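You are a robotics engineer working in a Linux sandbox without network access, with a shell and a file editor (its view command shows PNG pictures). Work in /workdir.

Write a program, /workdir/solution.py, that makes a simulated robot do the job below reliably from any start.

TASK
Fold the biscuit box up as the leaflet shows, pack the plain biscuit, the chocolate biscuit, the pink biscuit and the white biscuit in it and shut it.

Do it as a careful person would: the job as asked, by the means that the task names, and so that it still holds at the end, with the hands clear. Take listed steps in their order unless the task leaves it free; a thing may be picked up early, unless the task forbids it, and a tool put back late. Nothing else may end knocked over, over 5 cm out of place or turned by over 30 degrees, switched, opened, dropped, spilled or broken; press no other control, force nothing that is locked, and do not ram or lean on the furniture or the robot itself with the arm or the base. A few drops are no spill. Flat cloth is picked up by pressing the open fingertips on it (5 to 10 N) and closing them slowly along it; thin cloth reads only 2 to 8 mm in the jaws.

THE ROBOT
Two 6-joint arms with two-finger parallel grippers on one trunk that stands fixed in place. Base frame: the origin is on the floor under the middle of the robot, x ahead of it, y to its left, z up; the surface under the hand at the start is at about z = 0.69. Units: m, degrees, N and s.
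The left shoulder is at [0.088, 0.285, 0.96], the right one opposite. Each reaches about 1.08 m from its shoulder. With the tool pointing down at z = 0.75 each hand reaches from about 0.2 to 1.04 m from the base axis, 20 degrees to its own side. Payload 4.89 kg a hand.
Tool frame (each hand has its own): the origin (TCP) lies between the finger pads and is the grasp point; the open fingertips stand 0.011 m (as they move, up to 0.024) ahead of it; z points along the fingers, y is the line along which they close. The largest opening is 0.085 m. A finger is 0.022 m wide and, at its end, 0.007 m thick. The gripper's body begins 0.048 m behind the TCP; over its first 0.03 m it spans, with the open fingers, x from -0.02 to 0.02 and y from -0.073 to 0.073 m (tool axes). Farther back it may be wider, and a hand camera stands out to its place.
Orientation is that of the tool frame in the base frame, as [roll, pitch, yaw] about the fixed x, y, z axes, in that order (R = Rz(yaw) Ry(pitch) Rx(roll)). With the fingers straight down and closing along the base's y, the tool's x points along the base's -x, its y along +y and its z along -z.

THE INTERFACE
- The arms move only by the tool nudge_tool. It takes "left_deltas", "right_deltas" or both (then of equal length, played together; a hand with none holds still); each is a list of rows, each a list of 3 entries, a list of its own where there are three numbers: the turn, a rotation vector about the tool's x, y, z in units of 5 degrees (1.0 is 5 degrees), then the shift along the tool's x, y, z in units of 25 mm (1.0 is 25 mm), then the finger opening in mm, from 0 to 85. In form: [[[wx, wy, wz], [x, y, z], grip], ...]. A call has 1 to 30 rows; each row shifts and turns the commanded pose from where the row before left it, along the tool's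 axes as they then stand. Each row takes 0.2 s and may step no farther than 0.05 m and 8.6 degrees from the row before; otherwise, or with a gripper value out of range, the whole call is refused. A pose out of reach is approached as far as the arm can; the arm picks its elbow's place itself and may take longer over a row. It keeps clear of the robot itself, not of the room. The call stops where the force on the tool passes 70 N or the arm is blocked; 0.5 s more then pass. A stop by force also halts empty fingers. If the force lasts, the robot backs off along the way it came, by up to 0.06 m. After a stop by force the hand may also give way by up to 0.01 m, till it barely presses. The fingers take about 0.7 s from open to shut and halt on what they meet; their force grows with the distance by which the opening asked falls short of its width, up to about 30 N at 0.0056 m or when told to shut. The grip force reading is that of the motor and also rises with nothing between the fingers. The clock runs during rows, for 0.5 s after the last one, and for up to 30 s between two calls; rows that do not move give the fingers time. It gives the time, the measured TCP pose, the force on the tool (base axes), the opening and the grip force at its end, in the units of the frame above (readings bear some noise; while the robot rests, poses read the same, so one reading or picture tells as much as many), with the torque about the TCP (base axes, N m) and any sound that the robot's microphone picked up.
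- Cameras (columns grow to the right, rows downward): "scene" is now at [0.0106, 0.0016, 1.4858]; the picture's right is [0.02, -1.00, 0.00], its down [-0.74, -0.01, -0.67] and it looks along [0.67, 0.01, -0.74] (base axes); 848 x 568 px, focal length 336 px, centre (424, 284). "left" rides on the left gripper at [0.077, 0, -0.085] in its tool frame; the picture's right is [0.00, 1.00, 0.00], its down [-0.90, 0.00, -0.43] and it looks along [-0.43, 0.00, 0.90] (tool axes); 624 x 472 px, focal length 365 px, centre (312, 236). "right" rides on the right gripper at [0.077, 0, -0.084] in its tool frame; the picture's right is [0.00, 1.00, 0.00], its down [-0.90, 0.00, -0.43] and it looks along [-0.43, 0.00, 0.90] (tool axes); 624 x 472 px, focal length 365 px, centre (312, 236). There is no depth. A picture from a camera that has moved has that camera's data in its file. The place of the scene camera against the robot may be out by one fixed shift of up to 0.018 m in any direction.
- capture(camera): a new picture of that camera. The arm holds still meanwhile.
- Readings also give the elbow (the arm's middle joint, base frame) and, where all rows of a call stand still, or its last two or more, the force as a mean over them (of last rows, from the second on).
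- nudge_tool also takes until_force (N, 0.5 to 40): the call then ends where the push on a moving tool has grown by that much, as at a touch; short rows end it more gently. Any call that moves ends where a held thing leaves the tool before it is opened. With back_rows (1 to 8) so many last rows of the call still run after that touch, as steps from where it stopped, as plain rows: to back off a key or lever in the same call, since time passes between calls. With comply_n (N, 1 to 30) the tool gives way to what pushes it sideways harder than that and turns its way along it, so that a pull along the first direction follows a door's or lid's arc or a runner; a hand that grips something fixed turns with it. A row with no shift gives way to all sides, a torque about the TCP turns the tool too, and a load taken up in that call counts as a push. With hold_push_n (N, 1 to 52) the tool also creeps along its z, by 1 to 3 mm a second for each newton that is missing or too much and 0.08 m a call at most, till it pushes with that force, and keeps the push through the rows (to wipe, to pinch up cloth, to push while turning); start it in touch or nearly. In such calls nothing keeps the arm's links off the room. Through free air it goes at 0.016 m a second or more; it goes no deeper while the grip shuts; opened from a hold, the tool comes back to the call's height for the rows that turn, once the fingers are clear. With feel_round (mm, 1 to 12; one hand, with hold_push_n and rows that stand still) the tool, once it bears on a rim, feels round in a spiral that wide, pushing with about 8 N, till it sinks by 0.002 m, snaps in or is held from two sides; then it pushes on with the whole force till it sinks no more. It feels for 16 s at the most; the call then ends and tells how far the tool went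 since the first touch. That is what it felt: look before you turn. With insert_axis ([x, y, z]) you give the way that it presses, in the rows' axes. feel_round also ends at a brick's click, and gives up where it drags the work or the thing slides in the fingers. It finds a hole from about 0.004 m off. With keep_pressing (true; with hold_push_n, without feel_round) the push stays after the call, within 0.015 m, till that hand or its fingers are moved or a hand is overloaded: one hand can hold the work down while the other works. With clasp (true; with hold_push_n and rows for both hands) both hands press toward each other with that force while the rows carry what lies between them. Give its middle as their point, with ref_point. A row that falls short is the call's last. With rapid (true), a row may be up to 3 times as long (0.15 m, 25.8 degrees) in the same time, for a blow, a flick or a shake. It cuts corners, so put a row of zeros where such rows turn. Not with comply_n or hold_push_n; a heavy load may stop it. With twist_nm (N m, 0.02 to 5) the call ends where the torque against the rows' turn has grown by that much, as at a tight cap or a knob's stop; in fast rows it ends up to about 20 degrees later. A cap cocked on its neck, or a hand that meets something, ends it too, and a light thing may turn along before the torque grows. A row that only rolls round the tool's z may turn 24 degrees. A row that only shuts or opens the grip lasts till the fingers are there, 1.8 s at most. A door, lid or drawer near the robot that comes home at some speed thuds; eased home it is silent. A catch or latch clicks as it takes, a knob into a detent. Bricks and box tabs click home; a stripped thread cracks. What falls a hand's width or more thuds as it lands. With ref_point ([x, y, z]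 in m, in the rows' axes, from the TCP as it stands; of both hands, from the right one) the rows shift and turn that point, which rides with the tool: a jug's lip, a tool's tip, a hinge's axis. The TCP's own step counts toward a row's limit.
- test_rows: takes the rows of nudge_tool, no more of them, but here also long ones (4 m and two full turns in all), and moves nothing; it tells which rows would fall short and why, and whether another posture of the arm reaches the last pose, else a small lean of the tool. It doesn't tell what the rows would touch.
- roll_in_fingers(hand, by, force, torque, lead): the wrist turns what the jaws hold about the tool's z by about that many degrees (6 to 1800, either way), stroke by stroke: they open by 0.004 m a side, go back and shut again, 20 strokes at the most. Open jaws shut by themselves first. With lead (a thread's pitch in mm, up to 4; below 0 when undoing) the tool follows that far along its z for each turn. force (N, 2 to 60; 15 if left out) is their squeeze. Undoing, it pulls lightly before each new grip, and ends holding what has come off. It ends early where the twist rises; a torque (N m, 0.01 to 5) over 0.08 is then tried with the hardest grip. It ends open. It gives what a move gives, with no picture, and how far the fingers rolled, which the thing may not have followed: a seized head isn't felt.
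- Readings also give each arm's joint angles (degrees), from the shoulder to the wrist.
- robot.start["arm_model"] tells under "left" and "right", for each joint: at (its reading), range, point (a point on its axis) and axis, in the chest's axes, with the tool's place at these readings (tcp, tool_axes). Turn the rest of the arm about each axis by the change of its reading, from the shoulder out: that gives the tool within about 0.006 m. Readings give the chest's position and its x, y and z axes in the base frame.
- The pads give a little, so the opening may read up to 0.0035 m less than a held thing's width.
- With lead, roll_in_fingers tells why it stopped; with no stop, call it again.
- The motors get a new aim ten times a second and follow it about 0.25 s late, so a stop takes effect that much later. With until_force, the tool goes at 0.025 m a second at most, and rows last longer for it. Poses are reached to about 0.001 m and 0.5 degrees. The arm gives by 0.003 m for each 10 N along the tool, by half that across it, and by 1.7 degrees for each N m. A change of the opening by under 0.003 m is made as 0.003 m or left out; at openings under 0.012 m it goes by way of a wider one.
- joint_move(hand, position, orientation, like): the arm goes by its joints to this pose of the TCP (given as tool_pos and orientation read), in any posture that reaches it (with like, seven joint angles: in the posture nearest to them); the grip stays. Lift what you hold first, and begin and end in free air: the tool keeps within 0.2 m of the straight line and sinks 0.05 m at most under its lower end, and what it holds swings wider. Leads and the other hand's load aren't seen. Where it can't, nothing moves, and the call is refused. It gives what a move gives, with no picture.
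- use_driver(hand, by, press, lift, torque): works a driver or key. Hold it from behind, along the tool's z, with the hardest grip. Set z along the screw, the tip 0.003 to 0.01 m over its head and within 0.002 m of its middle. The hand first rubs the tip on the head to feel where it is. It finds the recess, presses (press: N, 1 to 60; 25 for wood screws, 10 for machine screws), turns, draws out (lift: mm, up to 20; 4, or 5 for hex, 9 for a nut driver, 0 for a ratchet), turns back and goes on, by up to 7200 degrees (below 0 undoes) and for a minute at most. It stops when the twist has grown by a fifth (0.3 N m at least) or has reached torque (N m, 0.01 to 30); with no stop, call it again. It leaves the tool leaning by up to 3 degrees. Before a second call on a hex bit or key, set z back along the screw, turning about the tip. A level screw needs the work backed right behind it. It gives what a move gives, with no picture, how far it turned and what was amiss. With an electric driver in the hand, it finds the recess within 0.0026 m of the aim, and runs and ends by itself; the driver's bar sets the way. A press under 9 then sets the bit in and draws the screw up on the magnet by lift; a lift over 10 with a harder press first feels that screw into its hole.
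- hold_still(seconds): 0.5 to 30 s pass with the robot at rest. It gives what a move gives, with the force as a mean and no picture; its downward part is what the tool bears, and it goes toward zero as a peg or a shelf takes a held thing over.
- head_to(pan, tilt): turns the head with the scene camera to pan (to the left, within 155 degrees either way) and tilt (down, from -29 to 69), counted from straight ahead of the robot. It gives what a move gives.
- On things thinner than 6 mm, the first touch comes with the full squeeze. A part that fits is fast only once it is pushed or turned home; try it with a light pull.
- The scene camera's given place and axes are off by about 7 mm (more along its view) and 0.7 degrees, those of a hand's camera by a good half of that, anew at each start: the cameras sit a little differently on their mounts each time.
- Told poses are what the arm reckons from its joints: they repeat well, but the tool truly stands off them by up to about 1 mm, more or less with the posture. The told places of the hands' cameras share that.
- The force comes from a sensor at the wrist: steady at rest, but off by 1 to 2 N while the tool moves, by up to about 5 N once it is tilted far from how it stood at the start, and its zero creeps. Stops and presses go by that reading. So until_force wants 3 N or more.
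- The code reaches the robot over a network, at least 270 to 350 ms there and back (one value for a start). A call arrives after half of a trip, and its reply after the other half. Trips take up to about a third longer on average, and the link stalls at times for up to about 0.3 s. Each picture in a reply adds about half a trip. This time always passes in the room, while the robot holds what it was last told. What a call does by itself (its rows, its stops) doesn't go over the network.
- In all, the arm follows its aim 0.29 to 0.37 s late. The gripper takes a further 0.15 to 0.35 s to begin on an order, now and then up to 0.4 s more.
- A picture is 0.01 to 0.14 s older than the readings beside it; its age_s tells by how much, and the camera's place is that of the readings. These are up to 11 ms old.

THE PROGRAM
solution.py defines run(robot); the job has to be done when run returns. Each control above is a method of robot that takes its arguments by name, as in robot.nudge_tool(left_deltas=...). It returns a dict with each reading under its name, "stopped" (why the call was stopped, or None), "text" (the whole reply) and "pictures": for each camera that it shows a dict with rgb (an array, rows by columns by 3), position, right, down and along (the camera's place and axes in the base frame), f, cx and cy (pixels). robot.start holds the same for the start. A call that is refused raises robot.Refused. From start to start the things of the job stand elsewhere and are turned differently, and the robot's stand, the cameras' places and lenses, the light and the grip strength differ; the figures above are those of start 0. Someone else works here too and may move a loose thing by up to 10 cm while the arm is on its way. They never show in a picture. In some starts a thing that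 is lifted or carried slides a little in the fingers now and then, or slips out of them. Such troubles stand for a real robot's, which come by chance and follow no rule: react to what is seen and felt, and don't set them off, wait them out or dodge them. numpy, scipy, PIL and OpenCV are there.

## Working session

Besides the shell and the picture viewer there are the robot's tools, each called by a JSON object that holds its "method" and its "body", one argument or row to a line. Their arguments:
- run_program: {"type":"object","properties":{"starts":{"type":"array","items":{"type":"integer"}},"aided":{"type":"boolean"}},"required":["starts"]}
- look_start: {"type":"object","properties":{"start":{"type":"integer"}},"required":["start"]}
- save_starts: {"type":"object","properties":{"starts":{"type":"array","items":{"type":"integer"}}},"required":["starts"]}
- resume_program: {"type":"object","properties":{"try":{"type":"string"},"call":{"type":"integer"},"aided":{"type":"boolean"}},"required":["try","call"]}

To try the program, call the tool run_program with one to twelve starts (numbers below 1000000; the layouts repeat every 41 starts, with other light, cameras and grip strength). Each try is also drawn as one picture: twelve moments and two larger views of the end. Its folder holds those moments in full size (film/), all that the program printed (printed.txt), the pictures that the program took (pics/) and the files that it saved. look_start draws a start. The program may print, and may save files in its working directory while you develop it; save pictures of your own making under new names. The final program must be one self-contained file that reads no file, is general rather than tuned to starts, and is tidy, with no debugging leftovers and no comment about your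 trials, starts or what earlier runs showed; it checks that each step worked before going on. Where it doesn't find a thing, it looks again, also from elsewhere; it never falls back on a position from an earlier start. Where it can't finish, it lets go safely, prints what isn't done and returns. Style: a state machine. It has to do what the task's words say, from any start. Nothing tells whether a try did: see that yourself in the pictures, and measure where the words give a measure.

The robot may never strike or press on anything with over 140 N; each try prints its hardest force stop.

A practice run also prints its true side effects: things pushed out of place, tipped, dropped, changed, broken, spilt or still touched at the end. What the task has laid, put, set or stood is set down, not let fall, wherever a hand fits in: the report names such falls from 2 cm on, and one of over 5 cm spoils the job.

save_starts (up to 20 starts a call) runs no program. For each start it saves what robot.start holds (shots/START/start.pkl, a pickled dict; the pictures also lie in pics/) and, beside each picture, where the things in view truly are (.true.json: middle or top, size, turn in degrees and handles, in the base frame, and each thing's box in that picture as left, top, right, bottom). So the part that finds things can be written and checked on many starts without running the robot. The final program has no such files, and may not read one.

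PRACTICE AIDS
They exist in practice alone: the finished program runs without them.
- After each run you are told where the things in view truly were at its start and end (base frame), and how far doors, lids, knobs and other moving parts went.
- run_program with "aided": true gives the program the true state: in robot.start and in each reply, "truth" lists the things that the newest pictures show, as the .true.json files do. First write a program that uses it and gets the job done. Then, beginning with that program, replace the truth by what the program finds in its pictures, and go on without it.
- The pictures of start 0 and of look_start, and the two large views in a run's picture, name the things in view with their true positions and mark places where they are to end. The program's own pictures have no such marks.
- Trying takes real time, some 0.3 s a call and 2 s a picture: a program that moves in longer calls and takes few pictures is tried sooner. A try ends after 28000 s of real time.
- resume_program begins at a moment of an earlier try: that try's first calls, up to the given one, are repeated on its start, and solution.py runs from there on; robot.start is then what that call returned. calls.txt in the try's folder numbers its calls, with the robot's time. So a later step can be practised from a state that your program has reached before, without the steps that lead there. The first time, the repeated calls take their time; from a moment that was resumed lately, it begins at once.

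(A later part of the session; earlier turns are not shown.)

```bash
cd /workdir && cat p1_base.py
```

```text
"""Fold a mailer box from its flat blank, pack four biscuits in it and shut it.

Lengths are in mm and angles in degrees. The world frame is the robot's base frame with z = 0 on
the counter. The box frame has its origin under the middle of the box's base, u from the front
wall towards the lid and v to the left of that.
"""
import re
from collections import namedtuple
from enum import Enum

import cv2
import numpy as np
from scipy.ndimage import gaussian_filter1d, map_coordinates
from scipy.optimize import least_squares
from scipy.spatial.transform import Rotation

COUNTER = np.array([0.0, 0.0, 690.0])
UP = np.array([0.0, 0.0, 1.0])


class Setback(Exception):
    """A step has not worked; its state may be tried again."""


# ---------------------------------------------------------------------------- geometry

def vec(*parts):
    return np.array(parts, float)


def cos_sin(angle):
    return np.cos(np.radians(angle)), np.sin(np.radians(angle))


def level(heading):
    """The level unit vector with this heading."""
    return vec(*cos_sin(heading), 0)


def upright(angle):
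    """The unit vector in the u-z plane that rises from +u by this angle."""
    c, s = cos_sin(angle)
    return vec(c, 0, s)


def turned(axis, angle):
    return Rotation.from_rotvec(np.radians(angle) * np.asarray(axis, float)).as_matrix()


def wrap(angle):
    return (angle + 180) % 360 - 180


def sweep(start, end, step):
    """Angles from start to end, both included, at most a step apart."""
    return np.linspace(start, end, int(np.ceil(abs(end - start) / step)) + 1)


class Place(namedtuple("Place", "x y heading")):
    """A frame that lies on the counter."""

    def to_world(self, points):
        return np.asarray(points, float) @ turned(UP, self.heading).T + (self.x, self.y, 0)

    def from_world(self, points):
        return (np.asarray(points, float) - (self.x, self.y, 0)) @ turned(UP, self.heading)

    def apart(self, other):
        """Distance and turn between two places."""
        return np.hypot(self.x - other.x, self.y - other.y), abs(wrap(self.heading - other.heading))


WORLD = Place(0.0, 0.0, 0.0)


# ---------------------------------------------------------------------------- the box

CARD = 1.5                      # half the thickness of the card
HALF_LENGTH, HALF_WIDTH = 76.5, 86.5
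WALL = 51.2                     # height of a wall from crease to crease
EAR_HINGE, EAR_FOOT = 73.2, 89.5
ROLLED_WALL = -73.0             # u of the middle of the finished front wall
LID_END, FLAP_END = 270.3, 312.6
WING_HINGE, WING = 82.0, 42.7
LEFT, RIGHT = 1, -1
NAME = {LEFT: "left", RIGHT: "right"}

# A panel folds up about the line through `hinge` that is square to the heading `out`.
Panel = namedtuple("Panel", "parent hinge out outline")


def mirrored(half):
    return half + [(u, -v) for u, v in reversed(half)]


def blank_panels():
    panels = {
        "base": Panel(None, (0, 0), 0, mirrored([(-76.5, 86.5), (76.5, 86.5)])),
        "front wall": Panel("base", (-76.5, 0), 180, mirrored([(-128.1, 88), (-76.5, 88)])),
        "wall top": Panel("front wall", (-128.1, 0), 180, mirrored([(-134.6, 84), (-128.1, 84)])),
        "inner wall": Panel("wall top", (-134.6, 0), 180, mirrored(
            [(-183.2, 30), (-186, 31), (-186, 63), (-183.2, 65), (-183.2, 81), (-134.6, 84)])),
        "back wall": Panel("base", (76.5, 0), 0, mirrored([(76.5, 86.5), (127.8, 86.5)])),
        "lid": Panel("back wall", (127.8, 0), 0, mirrored([(127.8, 82.5), (LID_END, 82.5)])),
        "flap": Panel("lid", (LID_END, 0), 0, mirrored([(LID_END, 77), (FLAP_END, 65)])),
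    }
    for side, name in NAME.items():
        def own(points):
            return [(u, side * v) for u, v in points]
        panels[f"{name} side"] = Panel("base", (0, side * HALF_WIDTH), side * 90, own(
            [(-74, 86.5), (-74, 137.5), (73, 137.5), (73, 86.5)]))
        panels[f"{name} front ear"] = Panel(f"{name} side", (-74, 0), 180, own(
            [(-74, 89.5), (-133, 89.5), (-133, 125.5), (-113.3, 135.5), (-74, 135.5)]))
        panels[f"{name} back ear"] = Panel(f"{name} side", (73, 0), 0, own(
            [(73, 89.5), (131.6, 89.5), (131.6, 125.5), (111.8, 135.5), (73, 135.5)]))
        panels[f"{name} wing"] = Panel("lid", (0, side * WING_HINGE), side * 90, own(
            [(134, 82), (135.5, 90), (141.4, 100.2), (158, 113), (180.6, 124.7), (246.7, 124.7), (263.5, 82)]))
    return panels


PANELS = blank_panels()
FLAT = {name: 0.0 for name in PANELS}


def panel_frames(angles):
    """For each panel, the turn and shift that take it from the flat blank to its folded place."""
    frames = {}
    for name, panel in PANELS.items():
        turn, shift = frames.get(panel.parent, (np.eye(3), np.zeros(3)))
        hinge = vec(*panel.hinge, CARD)
        fold = turned(level(panel.out - 90), angles[name])
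        frames[name] = turn @ fold, turn @ (hinge - fold @ hinge) + shift
    return frames


def folded(points, owners, angles):
    """Points of the flat blank, each on the panel named in `owners`, where folding takes them."""
    result = np.empty_like(points)
    for name, (turn, shift) in panel_frames(angles).items():
        own = owners == name
        result[own] = points[own] @ turn.T + shift
    return result


def rim_samples(spacing=4.0):
    """Points along the outline of every panel, with the outline's direction and the panel's name."""
    points, directions, owners = [], [], []
    for name, panel in PANELS.items():
        corners = np.c_[panel.outline, np.full(len(panel.outline), CARD)]
        for a, b in zip(corners, np.roll(corners, -1, 0)):
            length = np.linalg.norm(b - a)
            for along in np.arange(3, length - 2.5, spacing):
                points.append(a + (b - a) * along / length)
                directions.append((b - a) / length)
                owners.append(name)
    return np.array(points), np.array(directions), np.array(owners)


def face_samples(spacing=18.0):
    """Points well inside the panels, and the panel of each."""
    points, owners = [], []
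    for name, panel in PANELS.items():
        outline = np.float32(panel.outline)
        low, high = outline.min(0) + 7, outline.max(0) - 7
        for u in sweep(low[0], high[0], spacing):
            for v in sweep(low[1], high[1], spacing):
                if cv2.pointPolygonTest(outline, (float(u), float(v)), True) > 5:
                    points.append((u, v, CARD))
                    owners.append(name)
    return np.array(points), np.array(owners)


RIM, RIM_DIRECTION, RIM_OWNER = rim_samples()
FACE, FACE_OWNER = face_samples()


def solids(angles):
    """Each panel's two faces as polygons in the box frame."""
    return {name: [np.c_[PANELS[name].outline, np.full(len(PANELS[name].outline), z)] @ turn.T + shift
                   for z in (0, 2 * CARD)]
            for name, (turn, shift) in panel_frames(angles).items()}


# ---------------------------------------------------------------------------- the hands

FINGER_HALF_WIDTH, FINGER_THICKNESS = 11.0, 7.0
STIFFNESS = 2.6                 # N for each mm that the fingertips are held back from their aim
POINTING_DOWN = np.diag([-1.0, 1.0, -1.0])

# A waypoint; what is left out stays as it is. `at` is the point midway between the fingertips and
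# `yaw` the heading of the hand's side that is away from its camera. With `lean` the fingertips
# are ahead of the wrist along that heading, with `roll` to the left of it.
To = namedtuple("To", "at yaw lean roll grip", defaults=(None,) * 5)


def attitude(yaw, lean, roll):
    return Rotation.from_euler("ZYX", [yaw, -lean, roll], degrees=True).as_matrix() @ POINTING_DOWN


def tips_ahead(opening):
    """How far the fingertips stand ahead of the TCP at this opening."""
    return 24 - 57 * (0.995 - np.sqrt(1 - (opening / 114 - 0.1) ** 2))


class Hand:
    """One arm, moved through waypoints in the frame that its rig works in."""

    def __init__(self, rig, side):
        self.rig, self.side, self.name = rig, side, NAME[side]
        self.pressing = False
        self.aim = vec(0, 0, 0, 0, 0, 0, min(85, round(self.width)))
        self.aim = self.measured()

    @property
    def width(self):
        return self.rig.readings[f"{self.name}_width"] * 1000

    @property
    def force(self):
        return np.array(self.rig.readings[f"{self.name}_wrist_force"]) @ turned(UP, self.rig.frame.heading)

    @property
    def tip(self):
        return self.rig.frame.from_world(self.aim[:3])

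    @property
    def true_tip(self):
        return self.rig.frame.from_world(self.measured()[:3])

    @property
    def axis(self):
        """The way that the fingers point."""
        return attitude(self.aim[3] - self.rig.frame.heading, *self.aim[4:6])[:, 2]

    def measured(self):
        readings = self.rig.readings
        turn = Rotation.from_euler("xyz", readings[f"{self.name}_orientation"], degrees=True).as_matrix()
        yaw, pitch, roll = Rotation.from_matrix(turn @ POINTING_DOWN).as_euler("ZYX", degrees=True)
        tip = np.array(readings[f"{self.name}_tool_pos"]) * 1000 - COUNTER + turn[:, 2] * tips_ahead(self.aim[6])
        return np.r_[tip, self.aim[3] + wrap(yaw - self.aim[3]), -pitch, roll, self.aim[6]]

    def plan(self, waypoints, frame, step, turn):
        """The aims, one for each row, that lead through the waypoints."""
        aims = [self.aim]
        for to in waypoints:
            goal = aims[-1].copy()
            if to.at is not None:
                goal[:3] = frame.to_world(to.at)
            yaw = None if to.yaw is None else to.yaw + frame.heading
            for index, value in enumerate((yaw, to.lean, to.roll, to.grip), 3):
                if value is not None:
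                    goal[index] = value
            change = goal - aims[-1]
            count = max(np.linalg.norm(change[:3]) / step, np.linalg.norm(change[3:6]) / turn, 1)
            aims += list(np.linspace(aims[-1], goal, int(np.ceil(count - 1e-6)) + 1)[1:])
        return aims[1:]

    def rows(self, aims):
        def pose(aim):
            turn = attitude(*aim[3:6])
            return aim[:3] - turn[:, 2] * tips_ahead(aim[6]), turn

        rows, (position, turn) = [], pose(self.aim)
        for aim in aims:
            new_position, new_turn = pose(aim)
            spin = Rotation.from_matrix(turn.T @ new_turn).as_rotvec(degrees=True)
            rows.append([list(spin / 5), list(turn.T @ (new_position - position) / 25), float(aim[6])])
            position, turn = new_position, new_turn
        return rows

    def move(self, *waypoints, step=35, turn=7, frame=None, **options):
        """Go through the waypoints. Returns whether a touch asked for by until_force ended the move."""
        self.pressing = False
        other = self.rig.hands[-self.side]
        aims = self.plan(waypoints, frame or self.rig.frame, step, turn)
        interruptions = 0
        while aims:
            batch = aims[:30]
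            reply = self.rig.call("nudge_tool", **{f"{self.name}_deltas": self.rows(batch)}, **options)
            if not other.pressing:
                other.aim = other.measured()
            stop, short = reply["stopped"], "out of reach" in reply["text"]
            if not stop and not short:
                self.aim, aims = batch[-1], aims[30:]
                continue
            row = re.search(r"row (\d+)", stop or "")
            done = int(row.group(1)) if row else len(batch)
            self.aim = batch[min(done, len(batch)) - 1]
            self.aim = self.measured()
            if short:
                raise Setback(f"the {self.name} hand cannot reach a pose")
            if "as much as was asked" in stop:
                return True
            interruptions += 1
            if "held thing" not in stop or interruptions > 8:
                raise Setback(f"the {self.name} hand was {stop}")
            rest = [To(aim[:3], *aim[3:]) for aim in aims[max(done - 1, 0):]]
            aims = self.plan(rest, WORLD, step, turn)
        return False

    def shift(self, by, **options):
        return self.move(To(self.tip + by), **options)

    def travel(self, *waypoints, **options):
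        """A move through free air, with what is left of the arm's error taken out at its end."""
        self.move(*waypoints, **options)
        goal, reached = self.aim, self.measured()
        if np.linalg.norm(goal[:3] - reached[:3]) > 1.5:
            self.aim = reached
            self.move(To(goal[:3], *goal[3:]), frame=WORLD)

    def over(self, at, yaw, lean=0, roll=0, grip=0, height=100, frame=None):
        """Rise to a safe height, cross to above a point and come down to it."""
        frame = frame or self.rig.frame
        here = frame.from_world(self.aim[:3])
        height = max(height, at[2])
        self.travel(To((here[0], here[1], max(height, here[2]))),
                    To((at[0], at[1], height), yaw, lean, roll, grip), To(at), frame=frame)

    def dwell(self, seconds):
        """Keep the pose, and the push that goes with it."""
        self.move(*[To()] * round(seconds / 0.2))

        self.move(To(grip=opening), To(), To(), To())

    def press(self, force):
        """Press straight down, without dragging sideways, and go on while the other hand works."""
        for _ in range(3):
            eased = self.aim.copy()
            if self.pressing:
                eased[:2] += (turned(UP, self.rig.frame.heading) @ self.force)[:2] / STIFFNESS
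            reply = self.rig.call("nudge_tool", **{f"{self.name}_deltas": self.rows([eased] * 6)}, hold_push_n=force,
                                  keep_pressing=True, insert_axis=list(attitude(*self.aim[3:6]).T @ -UP))
            self.aim, self.pressing = self.measured(), True
            if reply["stopped"] or self.force[2] < force / 2:
                raise Setback(f"the {self.name} hand has not come to bear on the box")
            if np.linalg.norm(self.force[:2]) < force / 8:
                return

    def let_go(self, opening=None, distance=70):
        """Ease the push, open the fingers if asked to, and draw the hand back along them."""
        if self.pressing:
            self.shift(UP * self.force[2] / STIFFNESS, step=5)
            self.aim = self.measured()
        if opening is not None:
            self.set_grip(opening)
        self.shift(-self.axis * distance, step=15)
        self.aim = self.measured()


class Rig:
    """The robot: its newest readings, its two hands, and the frame that they work in."""

    def __init__(self, robot):
        self.robot, self.readings, self.frame = robot, robot.start, WORLD
        self.calls = self.clicks = 0
        self.hands = {side: Hand(self, side) for side in NAME}

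    def call(self, control, **arguments):
        self.calls += 1
        try:
            reply = getattr(self.robot, control)(**arguments)
        except self.robot.Refused as refusal:
            raise Setback(f"the robot refused a call: {refusal}") from refusal
        self.clicks += reply["text"].count("click")
        if "left_tool_pos" in reply:
            self.readings = reply
        return reply

    def capture(self, camera):
        return self.call("capture", camera=camera)["pictures"][camera]
```

```bash
cd /workdir && cat p3_job.py
```

```text
# ---------------------------------------------------------------------------- the job

# Where the box is wanted for folding its body, and for the lid: the wish, the zones that must be
# free (u0, u1, v0, v1) and the points that each arm must reach.
BODY_STATION = (Place(640, -160, 0), 10,
                [(-150, 150, -185, 180), (130, 320, -135, 135), (-225, -130, -95, 95)],
                [(LEFT, (120, 118), 0, 910), (LEFT, (0, 58), 0, 905), (LEFT, (25, 86), 0, 900),
                 (RIGHT, (-287, 0), 320, 900)])
LID_STATION = (Place(630, -100, -90), 15,
               [(-115, 130, -100, 100), (130, 280, -175, 175), (270, 360, -90, 90)],
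               [(LEFT, (-29, 36), 0, 905), (LEFT, (0, 0), 0, 905), (LEFT, (42, -62), 0, 900),
                (RIGHT, (232, -160), 380, 900), (RIGHT, (232, 160), 0, 890)])
# The biscuits' places in the order of packing, each with the lean that lets the hand reach it.
SLOTS = [((31, 36), 12), ((-27, -36), 0), ((31, -36), 12), ((-27, 36), 0)]
SLOT_YAW = 38
BISCUIT_GRIP, GRIP_HEIGHT = 50.0, 13.0
TRIES = 4


def free_yaw(spot, neighbours):
    """The hand's heading, as near its usual one as may be, at which the open fingers clear the neighbours."""
    def room(yaw):
        fingers = [spot + way * 42 * level(yaw + 90) for way in (1, -1)]
        return min([45] + [np.linalg.norm(finger - other) for finger in fingers for other in neighbours])

    return max((-45, -15, -75, 15, -105, 45), key=room)


class State(Enum):
    """The steps in their order, each with what it gets done."""
    SURVEY = "finding the blank"
    RIGHT_SIDE = "folding the right side up"
    ALIGN = "bringing the blank within reach of both hands"
    LEFT_SIDE = "folding the left side up"
    EARS = "folding the ears in"
    FRONT_WALL = "folding the front wall up"
    INNER_WALL = "rolling the inner wall over into its slots"
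    TURN = "turning the box"
    BACK_WALL = "folding the back wall up"
    WINGS = "folding the lid's wings in"
    FLAP = "folding the lid's flap in"
    PACK = "packing the biscuits"
    SHUT = "shutting the lid"


class Job:
    def __init__(self, robot):
        self.rig = Rig(robot)
        self.hands = self.rig.hands
        self.left, self.right = self.hands[LEFT], self.hands[RIGHT]
        self.cameras = {name: Camera(name) for name in MOUNT_DOUBT}
        self.angles = dict(FLAT)
        self.springy = set()
        self.body_station = self.lid_station = None
        self.floor = {side: 0.0 for side in NAME}
        self.fresh = None
        self.tray = None
        self.packed = {}

    # ------------------------------------------------------------------------ looking

    def picture(self, camera):
        return Picture(self.rig.capture(camera), self.cameras[camera])

    def fit(self, picture, reach=130):
        """Fit the box where it was last seen, and failing that anywhere near."""
        loose = sorted(self.springy)
        fit = fit_box([picture], self.rig.frame, self.angles, loose)
        if not trusted(fit):
            fit = fit_box([picture], search_box(picture, self.angles, self.rig.frame, reach, 36), self.angles, loose)
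        return fit

    def locate(self, hand, at, yaw, grip=0):
        """Find the box from above a point of it while nothing holds it; the frame follows it."""
        for height in (0, 30, -20):
            hand.over(vec(*at) + UP * height, yaw, grip=grip)
            picture = self.picture(hand.name)
            fit = self.fit(picture)
            if trusted(fit):
                distance, turn = fit.place.apart(self.rig.frame)
                self.rig.frame = fit.place
                if distance < 30 and turn < 10:
                    return picture
            else:
                self.park(*self.hands.values())
                fit = self.fit(self.picture("scene"), reach=260)
                if fit.share > 0.5:
                    self.rig.frame = fit.place
        raise Setback("the box is not in sight")

    def locate_held(self, hand, at, yaw):
        """Measure the place of the box again, now that the other hand holds it."""
        hand.over(at, yaw)
        fit = self.fit(self.picture(hand.name))
        if not trusted(fit):
            raise Setback("the box does not show where it is held")
        distance, turn = fit.place.apart(self.rig.frame)
        self.rig.frame = fit.place
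        if distance > 15 or turn > 8:
            raise Setback("the box had moved before it was held")

    def overview(self, hand=None):
        """Find the box with both hands free, and take back the folds that the picture belies."""
        hand = hand or self.right
        if self.fresh == (hand.side, self.rig.calls):
            return
        self.park(self.hands[-hand.side])
        turned_round = self.rig.frame.heading < -45
        if not turned_round:
            picture = self.locate(hand, (-40, 0, 170), 0)
        else:
            picture = self.locate(hand, (170, -20, 170) if hand is self.right else (0, 0, 150), 90)
        for name in sorted(self.springy):
            if self.angles[name] and left_unfolded(picture, self.rig.frame, self.angles, name):
                self.angles[name] = 0.0
                raise Setback(f"the {name} has not stayed folded")
        self.fresh = hand.side, self.rig.calls

    def calibrate(self, hand):
        """Learn how the hand's camera sits on its mount, from three views of the blank."""
        pictures = [self.locate(hand, (-30, 0, 170), 0)]
        for side in NAME:
            hand.over((20, side * 40, 130), -side * 90)
            pictures.append(self.picture(hand.name))
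        fit = fit_box(pictures, self.rig.frame, self.angles, sorted(self.springy), calibrate=True)
        if not trusted(fit) or fit.share < 0.75:
            raise Setback(f"the views of the {hand.name} camera do not agree")
        self.cameras[hand.name].mount, self.rig.frame = fit.mount, fit.place

    # ------------------------------------------------------------------------ handling

    def park(self, *hands):
        for hand in hands:
            spot = vec(460, hand.side * 430, 230)
            if np.linalg.norm(hand.aim[:3] - spot) > 10:
                hand.over(spot, 0, frame=WORLD)

    def withdraw(self):
        """Let go of whatever is held or pressed, and take both hands out of the way."""
        for hand in (self.right, self.left):
            try:
                hand.aim = hand.measured()
                if hand.aim[2] < 140:
                    hand.let_go(max(hand.aim[6], hand.width + 8) if hand.width > 2 else None, 140 - hand.aim[2])
                self.park(hand)
            except Setback as setback:
                print(f"While withdrawing: {setback}")

    @staticmethod
    def descend(hand, to):
        if hand.move(To(to), step=10, until_force=6):
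            raise Setback(f"the {hand.name} hand has met something on its way down")

    def hold_down(self, hand, spot, yaw, lean, force):
        """Pin the card to the counter with the fingertips."""
        hand.over((*spot, 70), yaw, lean)
        self.descend(hand, (*spot, 10))
        hand.press(force)
        if hand.true_tip[2] > 2 * CARD + FINGER_HALF_WIDTH * cos_sin(lean)[1] + 4:
            raise Setback(f"the {hand.name} hand has not come down on flat card")

    def hold_base(self, hand):
        self.overview()
        self.park(self.hands[-hand.side])
        self.hold_down(hand, (0, hand.side * 15), -hand.side * 70, 24, 42)

    def pinch(self, hand, at, yaw, thickness, leaning=(0, 0, 0)):
        """Take an upright wall between the fingers."""
        hand.over(vec(*at[:2], 70) + leaning, yaw, grip=38)
        self.descend(hand, vec(*at) + leaning)
        hand.move(To(at, grip=16), To(grip=0), *[To()] * 4)
        if not thickness - 3.5 < hand.width < thickness + 3:
            raise Setback(f"the {hand.name} hand has not got hold of the wall")

    def hold_side(self, hand, along, yaw):
        self.pinch(hand, (along, hand.side * HALF_WIDTH, 16), yaw, 2 * CARD, leaning=(0, hand.side * 3, 0))

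    def hold_front_wall(self):
        self.pinch(self.left, (ROLLED_WALL, 0, 22), 90, 10)

    def bring_to(self, goal, hand, take_hold):
        """Slide the box over the counter by one of its walls."""
        for _ in range(4):
            self.overview(hand)
            start = self.rig.frame
            distance, turn = start.apart(goal)
            if distance < 12 and turn < 4:
                return
            take_hold()
            grasp, yaw = hand.tip + 0.7 * UP, hand.aim[3] - start.heading
            places = [Place(*place) for place in np.linspace(start, goal, int(turn / 4) + 2)]
            hand.move(*[To(place.to_world(grasp), place.heading + yaw) for place in places],
                      step=15, turn=4, frame=WORLD)
            self.rig.frame = goal
            hand.shift(-0.7 * UP)
            hand.let_go(35)
        raise Setback("the box does not follow the hand")

    @staticmethod
    def bear_on_edge(hand, outward, force, unloaded):
        """Push the fingertips against the card's cut edge with this force; False if they ride over it."""
        for _ in range(4):
            missing = force - (hand.force - unloaded) @ outward
            if missing < 2:
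                return True
            hand.shift(-outward * min(5, missing / STIFFNESS), step=2)
        return False

    def lift_edge(self, hand, edge, outward, length, force):
        """Raise a flat panel a little way, by friction on its edge. Returns whether it came along."""
        clear, floor = edge + outward * (FINGER_HALF_WIDTH + 8), self.floor[hand.side]
        hand.move(To(clear + UP * hand.tip[2]), *[To(clear + UP * (floor + z)) for z in (4, 1, 0)])
        unloaded = hand.force
        hand.move(To(edge + outward * (FINGER_HALF_WIDTH - 3) + UP * floor), step=3)
        for angles in ((0, 2, 4, 6, 9), (9, 12, 15, 18), (18, 22, 25, 28)):
            if not self.bear_on_edge(hand, outward, force, unloaded):
                return False
            arc = np.array([length * (c * outward + s * UP) for c, s in map(cos_sin, angles)])
            hand.move(*map(To, hand.tip + arc[1:] - arc[0]))
            if (hand.force - unloaded) @ outward < 4:
                return False
        return True

    def crease(self, hand, hinge, out, length, yaw, peak, seconds):
        """Lift a flat panel by its edge and fold it over as far as `peak`, so that it takes a set."""
        hinge, outward = vec(*hinge, 0), level(out)

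        def beside(reach, height):
            return To(hinge + outward * reach + UP * height)

        def at_edge(angle):
            c, s = cos_sin(angle)
            bite = 4 * np.clip((60 - angle) / 30, 0, 1)
            return beside(length * c + CARD * s + FINGER_HALF_WIDTH - bite, max(1, CARD + length * s - 10))

        def on_face(angle):
            c, s = cos_sin(angle)
            return beside((length - 8) * c + CARD * s + FINGER_HALF_WIDTH, CARD + (length - 8) * s - CARD * c)

        clear = length + FINGER_HALF_WIDTH + 8
        hand.over(beside(clear, 30).at, yaw)
        self.descend(hand, beside(clear, 5).at)
        if hand.move(beside(clear, -4), step=2, until_force=3):
            self.floor[hand.side] = hand.tip[2]
        if not any(self.lift_edge(hand, hinge + outward * length, outward, length, force) for force in (19, 22, 24)):
            raise Setback("the panel's edge slips off the fingertips")
        hand.move(beside(clear, hand.tip[2]), *[beside(clear, self.floor[hand.side] + z) for z in (4.5, 1.5, 0.5)])
        unloaded = hand.force
        hand.move(beside(clear - 11.7, self.floor[hand.side] + 0.3), step=3)
        self.bear_on_edge(hand, outward, 10, unloaded)
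        hand.move(*map(at_edge, sweep(15, 85, 5)), *map(on_face, sweep(90, peak, 5)), step=9)
        hand.dwell(seconds)
        pushing = hand.force
        hand.move(*map(on_face, sweep(peak, 50, 10)), beside(40, 40), beside(40, 70), step=9)
        if np.linalg.norm(pushing - hand.force) < 2:
            raise Setback("the panel has slipped off the fingertips")

    def crease_ear(self, hand, end):
        """Sweep an ear in with one finger, and pinch it against its side so that it takes a set."""
        opening, height = 40, 30

        def beside(along, inward, z=height):
            return end * (EAR_HINGE + along), hand.side * (EAR_FOOT - inward), z

        def contact(angle):
            c, s = cos_sin(angle)
            return 36 * c + CARD * s + FINGER_HALF_WIDTH, 36 * s - CARD * c

        hand.over(beside(40, -50, 75), 0, grip=opening, height=75)
        self.descend(hand, beside(40, -50))
        hand.move(*[To(beside(along, inward - 7 - opening / 2)) for along, inward in map(contact, sweep(0, 90, 10))],
                  step=8)
        (along, inward), astride = contact(147), opening / 2 - 4
        hand.move(To(beside(5, astride)), To(beside(along, astride)),
                  To(beside(along, inward / 2 - 1), grip=inward + 2), step=8)
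        hand.dwell(10)
        hand.move(To(beside(along, astride), grip=opening), To(beside(25, astride)), To(beside(25, astride, 75)), step=8)

    def set_angles(self, angles, springy):
        self.angles.update(angles)
        self.springy = self.springy | set(angles) if springy else self.springy - set(angles)

    # ------------------------------------------------------------------------ the states

    def survey(self):
        self.park(self.right, self.left)
        picture = self.picture("scene")
        place = search_box(picture, FLAT, Place(680, -130, 0), 260, 180)
        fit = fit_box([picture], place, FLAT, calibrate=True, spans=(6, 4, 3, 3))
        if fit.share < 0.6:
            raise Setback("the head camera does not show the blank")
        self.rig.frame = fit.place
        self.calibrate(self.right)
        if fit.place.apart(self.rig.frame)[0] > 35:
            raise Setback("the blank has moved")
        fit = fit_box([picture], self.rig.frame, FLAT, calibrate=True, place_doubt=(0.5, 0.5, 0.2), spans=(10, 6, 4, 3))
        self.cameras["scene"].mount = fit.mount
        worktop = Worktop(picture, self.rig.frame)
        self.body_station, self.lid_station = worktop.best_place(*BODY_STATION), worktop.best_place(*LID_STATION)
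        self.tray = self.rig.frame.to_world((0, 0, 0)) + (0, 280, 0)

    def fold_side(self, side):
        name, worker, holder = f"{NAME[side]} side", self.hands[side], self.hands[-side]
        if not self.angles[name]:
            self.hold_base(holder)
            self.locate_held(worker, (0, side * 140, 110), -side * 90)
            self.crease(worker, (0, side * HALF_WIDTH), side * 90, WALL, -side * 90, 141, 10)
            self.set_angles({name: 82}, springy=True)
            holder.let_go()
        self.overview()

    def right_side(self):
        self.fold_side(RIGHT)

    def align(self):
        self.bring_to(self.body_station, self.right, lambda: self.hold_side(self.right, 0, 0))
        self.park(self.right)
        self.calibrate(self.left)

    def left_side(self):
        self.fold_side(LEFT)

    def ears(self):
        for side in (LEFT, RIGHT):
            worker, holder = self.hands[side], self.hands[-side]
            ends = {end: name for end, name in ((-1, f"{NAME[side]} front ear"), (1, f"{NAME[side]} back ear"))
                    if not self.angles[name]}
            if ends:
                self.hold_base(holder)
                self.locate_held(worker, (0, side * 140, 130), -side * 90)
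                for end, name in ends.items():
                    self.crease_ear(worker, end)
                    self.set_angles({name: 88}, springy=True)
                holder.let_go()
        self.overview()

    def hold_left_side(self):
        self.overview()
        self.park(self.right)
        self.hold_side(self.left, 25, -180)
        self.angles["left side"] = 90
        self.locate_held(self.right, (-110, -90, 140), 90)

    @staticmethod
    def under_edge(end, reach, angle):
        """The finger as a ramp under the far edge of what hangs on the front (-1) or back (1) of the base."""
        (c, s), roll = cos_sin(angle), np.interp(angle, (20, 60), (35, 0))
        edge = vec(HALF_LENGTH + reach * c + CARD * s, 0, CARD + reach * s - CARD * c)
        tip = edge - 14 * upright(90 - roll) + 8 * upright(-roll)
        return To(tip * (end, 1, 1), 90, 0, end * roll)

    def slip_under(self, end, reach, angle, pivot, tilt):
        """Tip the box with the left hand, slide a finger under its raised end, and set the box down again."""
        ramp, grasp = self.under_edge(end, reach, angle), self.left.tip
        self.right.over(ramp.at + (end * 40, 0, 0), *ramp[1:4])
        lean, roll, _ = end * tilt * level(self.rig.frame.heading - self.left.aim[3])
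        self.left.move(To(pivot + turned((0, 1, 0), -end * tilt) @ (grasp - pivot), None, lean, roll), turn=3)
        self.right.move(ramp, step=10)
        self.left.move(To(grasp, None, 0, 0), turn=3)

    def front_wall(self):
        hand, reach = self.right, 106.7

        def on_inner_wall(angle):
            c, s = cos_sin(angle)
            hinge = vec(-HALF_LENGTH + 6.7 * min(1, angle / 90 - 1), 0, 52.5)
            return To(hinge + 38 * vec(-c, 0, s) - vec(s, 0, c) * (CARD + FINGER_THICKNESS * abs(s)))

        self.hold_left_side()
        self.slip_under(-1, reach, 20, vec(HALF_LENGTH, 0, 0), 12)
        self.left.press(20)
        hand.move(*[self.under_edge(-1, reach, angle) for angle in sweep(20, 90, 5)], step=12)
        hand.move(*map(on_inner_wall, sweep(95, 225, 5)), step=12)
        hand.dwell(5)
        pushing = hand.force
        hand.move(*map(on_inner_wall, sweep(225, 135, 15)), To((-120, 0, 110)), step=15)
        if np.linalg.norm(pushing - hand.force) < 2:
            raise Setback("the front panel has slipped off the finger")

    def inner_wall(self):
        hand = self.right

        def pinching(outer_tip, roll, opening):
            return To(outer_tip + upright(roll) * opening / 2, 90, 0, -roll, opening)

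        def raising(angle):
            return pinching(vec(-74.5, 0, CARD) + turned((0, 1, 0), angle - 90) @ (-CARD, 0, 38), 55, 80)

        def tucking(angle, reach, roll):
            """The outer finger keeps the front wall upright while the inner one's tip bears on the inner wall."""
            c, s = cos_sin(angle)
            inner_tip = vec(-69.8 - reach * c - CARD * s, 0, 52.5 + reach * s - CARD * c)
            opening = (inner_tip[0] - np.interp(angle, (220, 245), (-76, -77.5))) / upright(roll)[0]
            return pinching(inner_tip - upright(roll) * opening, roll, opening)

        if not self.left.pressing:
            self.hold_left_side()
            self.left.press(20)
        first = raising(45)
        hand.move(first._replace(at=first.at + (-50, 0, 45)), To(first.at + (-30, 0, 15)))
        hand.move(*map(raising, sweep(45, 90, 5)), step=8)
        for tuck in [(128, 40, 55), (150, 29, 50), (180, 27, 40), (200, 31, 27), (220, 38, 14), (240, 46, 0), (250, 46, 0)]:
            hand.move(tucking(*tuck), step=4, turn=4)
        hand.move(To((-68, 0, 13), grip=14), To((-73, 0, 15), grip=0), *[To()] * 8, step=2)
        if not 7 < hand.width < 11.5:
            raise Setback("the inner wall has not come down against the front wall")
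        hand.let_go(30, 55)
        hand.move(To((-72, 0, 66), grip=0), To(), To(), To((-72, 0, 58)))
        hand.press(24)
        seat = hand.true_tip[2]
        hand.let_go(distance=40)
        if not self.rig.clicks or not 51 < seat < 56.5:
            raise Setback("the tabs have not gone into their slots")
        self.set_angles({name: 90 for name in PANELS if name.endswith(("side", "ear"))}, springy=False)
        self.set_angles({"front wall": 90, "wall top": 90, "inner wall": 90}, springy=False)
        self.left.let_go(35)

    def turn(self):
        self.bring_to(self.lid_station, self.left, self.hold_front_wall)

    def back_wall(self):
        hand, reach = self.right, FLAP_END - HALF_LENGTH

        def on_lid(angle):
            c, s = cos_sin(angle)
            return To((HALF_LENGTH + 150 * c - 9 * s, 0, CARD + 150 * s + 6), roll=0)

        self.overview(self.left)
        self.hold_front_wall()
        self.locate_held(hand, (200, -30, 150), 90)
        self.slip_under(1, reach, 18, vec(-78, 0, 0), 13)
        hand.move(*[self.under_edge(1, reach, angle) for angle in sweep(18, 100, 4)], step=20)
        if left_unfolded(self.picture(hand.name), self.rig.frame, {**self.angles, "back wall": 90}, "back wall"):
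            raise Setback("the lid has slipped off the finger")
        hand.move(*[self.under_edge(1, reach, angle) for angle in sweep(100, 20, 4)], step=25)
        hand.move(To((350, 0, 70)), To((350, 0, 220), roll=0), To((150, 0, 220)))
        hand.move(*map(on_lid, sweep(60, 0, 10)), step=15)
        hand.press(15)
        self.rig.call("hold_still", seconds=10)
        self.left.let_go(35)
        hand.let_go()
        self.set_angles({"back wall": 4, "lid": 0}, springy=True)

    def hold_lid(self):
        self.overview()
        self.park(self.right)
        self.hold_down(self.left, (145, 0), 30, 35, 40)

    def wings(self):
        for side in (LEFT, RIGHT):
            name = f"{NAME[side]} wing"
            if not self.angles[name]:
                if not self.left.pressing:
                    self.hold_lid()
                self.locate_held(self.right, (240, -30, 150), 90)
                self.crease(self.right, (232, side * WING_HINGE), side * 90, WING, 90, 158, 10)
                self.set_angles({name: 92}, springy=True)

    def flap(self):
        if not self.left.pressing:
            self.hold_lid()
        self.locate_held(self.right, (240, -30, 150), 90)
        self.crease(self.right, (LID_END, 0), 0, FLAP_END - LID_END, 180, 105, 1)
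        self.set_angles({"flap": 57}, springy=True)
        self.left.let_go()
        self.overview()

    def in_box(self, point):
        return (np.abs(self.rig.frame.from_world(point)[:2]) < (HALF_LENGTH - 10, HALF_WIDTH - 10)).all()

    def take_stock(self):
        """Look into the box; returns where the biscuits in it lie (box frame)."""
        picture = self.locate(self.left, (0, 0, 130), 90, grip=85)
        found = {kind: find_biscuit(picture, kind, self.rig.frame.to_world((0, 0, 0)), 75) for kind in BISCUITS}
        return {kind: self.rig.frame.from_world(spot) for kind, spot in found.items()
                if spot is not None and self.in_box(spot)}

    def seek_biscuit(self, kind):
        """Find a biscuit from above the tray, or else with the head camera."""
        self.left.over(self.tray + (-20, 20, 170), -45, grip=85, frame=WORLD)
        spot = find_biscuit(self.picture("left"), kind, self.tray, 170)
        for around, reach in ((self.tray, 250), (self.rig.frame.to_world((0, 0, 0)), 400)):
            if spot is None:
                self.park(*self.hands.values())
                spot = find_biscuit(self.picture("scene"), kind, around, reach)
        if spot is None:
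            raise Setback(f"the {kind} biscuit is not in sight")
        return spot

    def pick(self, kind, lean):
        hand, spot, yaw = self.left, self.seek_biscuit(kind), -45
        for _ in range(4):
            hand.over(spot + 75 * UP, yaw, lean, grip=74, frame=WORLD)
            picture = self.picture(hand.name)
            seen = find_biscuit(picture, kind, spot, 130)
            if seen is None:
                raise Setback(f"the {kind} biscuit is no longer where it was")
            others = [find_biscuit(picture, other, seen, 110) for other in BISCUITS if other != kind]
            aimed, spot, yaw = (spot, yaw), seen, free_yaw(seen, [other for other in others if other is not None])
            if np.linalg.norm(aimed[0] - spot) < 15 and aimed[1] == yaw:
                break
        hand.travel(To(spot + 45 * UP, yaw), frame=WORLD)
        self.descend(hand, self.rig.frame.from_world(spot + GRIP_HEIGHT * UP))
        hand.move(To(grip=58), To(grip=54), To(grip=BISCUIT_GRIP), *[To()] * 4)
        self.check_biscuit(kind)
        hand.shift(100 * UP, step=12)

    def check_biscuit(self, kind):
        if not (BISCUIT_GRIP - 1.5 < self.left.width < 56 and self.rig.readings["left_finger_force"] > 3):
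            raise Setback(f"the {kind} biscuit is not between the fingers")

    def put(self, kind, slot, lean):
        hand = self.left
        self.locate(hand, (0, 0, 130), 90, grip=None)
        hand.over((*slot, 75), SLOT_YAW, lean, grip=None, height=75)
        self.check_biscuit(kind)
        hand.move(To((*slot, GRIP_HEIGHT - 3)), step=5, until_force=3)
        if hand.true_tip[2] > GRIP_HEIGHT + 12:
            raise Setback(f"the {kind} biscuit has met something above its place")
        hand.set_grip(59)
        hand.let_go(distance=75)

    def pack(self):
        self.park(self.right)
        while True:
            stock = self.take_stock()
            missing = [kind for kind in BISCUITS if kind not in stock]
            if not missing:
                return
            if missing[0] in self.packed:
                del self.packed[missing[0]]
                raise Setback(f"the {missing[0]} biscuit is not in the box")
            slot, lean = next((slot for slot in SLOTS if all(
                np.linalg.norm(spot[:2] - slot[0]) > 45 for spot in stock.values())), SLOTS[-1])
            self.pick(missing[0], lean)
            self.put(missing[0], slot, lean)
            self.packed[missing[0]] = slot

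    def shut(self):
        hand, horn, across = self.right, self.left, 20

        def pushing(corner, lean):
            return To(corner + FINGER_HALF_WIDTH * upright(-lean) + (0, -across, 0), 180, lean)

        def raising(angle):
            """Against the flap while the lid lies low, and then down behind the lid."""
            end = vec(HALF_LENGTH, 0, CARD) + (LID_END - HALF_LENGTH) * upright(angle)
            along, inward = (np.interp(angle, (30, 50, 70), offsets) for offsets in ((8, 0, -16), (20, -2, -CARD)))
            return pushing(end + along * upright(angle) + inward * upright(angle + 90), 25)

        def closing(angle):
            lean, normal = np.interp(angle, (110, 150), (25, 35)), upright(angle - 90)
            face = vec(HALF_LENGTH, -across, 52.6) + np.interp(angle, (90, 130), (125, 108)) * upright(angle)
            return To(face + normal * (CARD + FINGER_HALF_WIDTH * abs(normal @ upright(-lean))), 180, lean)

        def close_to(*angles):
            for angle in angles:
                hand.move(closing(angle), step=5)
                if np.linalg.norm(hand.force) > 16:
                    raise Setback("the lid jams")

        self.overview(horn)
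        horn.over((-74, across, 80), 0, 40)
        self.descend(horn, (-74, across, 63))
        horn.press(15)
        if not 53 < horn.true_tip[2] < 62:
            raise Setback("the left hand has not come down on the front wall")
        self.locate_held(hand, (200, -30, 150), 90)
        start = raising(0)
        hand.over(start.at + (25, 0, 0), 180, 25)
        hand.move(*map(raising, sweep(0, 90, 5)), *map(closing, sweep(95, 120, 5)), step=15)
        close_to(128, 136, 144, 150, 155)
        foot = horn.tip
        horn.move(*[To(foot + UP * (0.08 * (40 - lean) - 5), lean=lean) for lean in (20, 0)], turn=3)
        horn.press(15)
        close_to(160, 165)
        horn.move(To(horn.tip + (-10, 0, 17)), step=3)
        horn.shift((-60, 0, 50))
        close_to(170, 175, 179)
        hand.let_go(distance=60)
        self.set_angles({"back wall": 90, "lid": 90}, springy=True)
        self.set_angles({"left wing": 90, "right wing": 90, "flap": 90}, springy=False)
        self.park(horn)
        self.locate(hand, (60, 0, 170), 180)

    # ------------------------------------------------------------------------ the machine

    def run(self, state=State.SURVEY):
        order = list(State)
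        setbacks = dict.fromkeys(order, 0)
        while state:
            try:
                self.step(state)
                state = next(iter(order[order.index(state) + 1:]), None)
            except Setback as setback:
                print(f"Setback while {state.value}: {setback}")
                self.withdraw()
                setbacks[state] += 1
                if setbacks[state] >= TRIES:
                    print("Not done: " + "; ".join(step.value for step in order[order.index(state):]))
                    return
        self.park(self.right, self.left)
        print("The biscuits are packed and the box is shut.")

    def step(self, state):
        getattr(self, state.name.lower())()


def run(robot):
    Job(robot).run()
```

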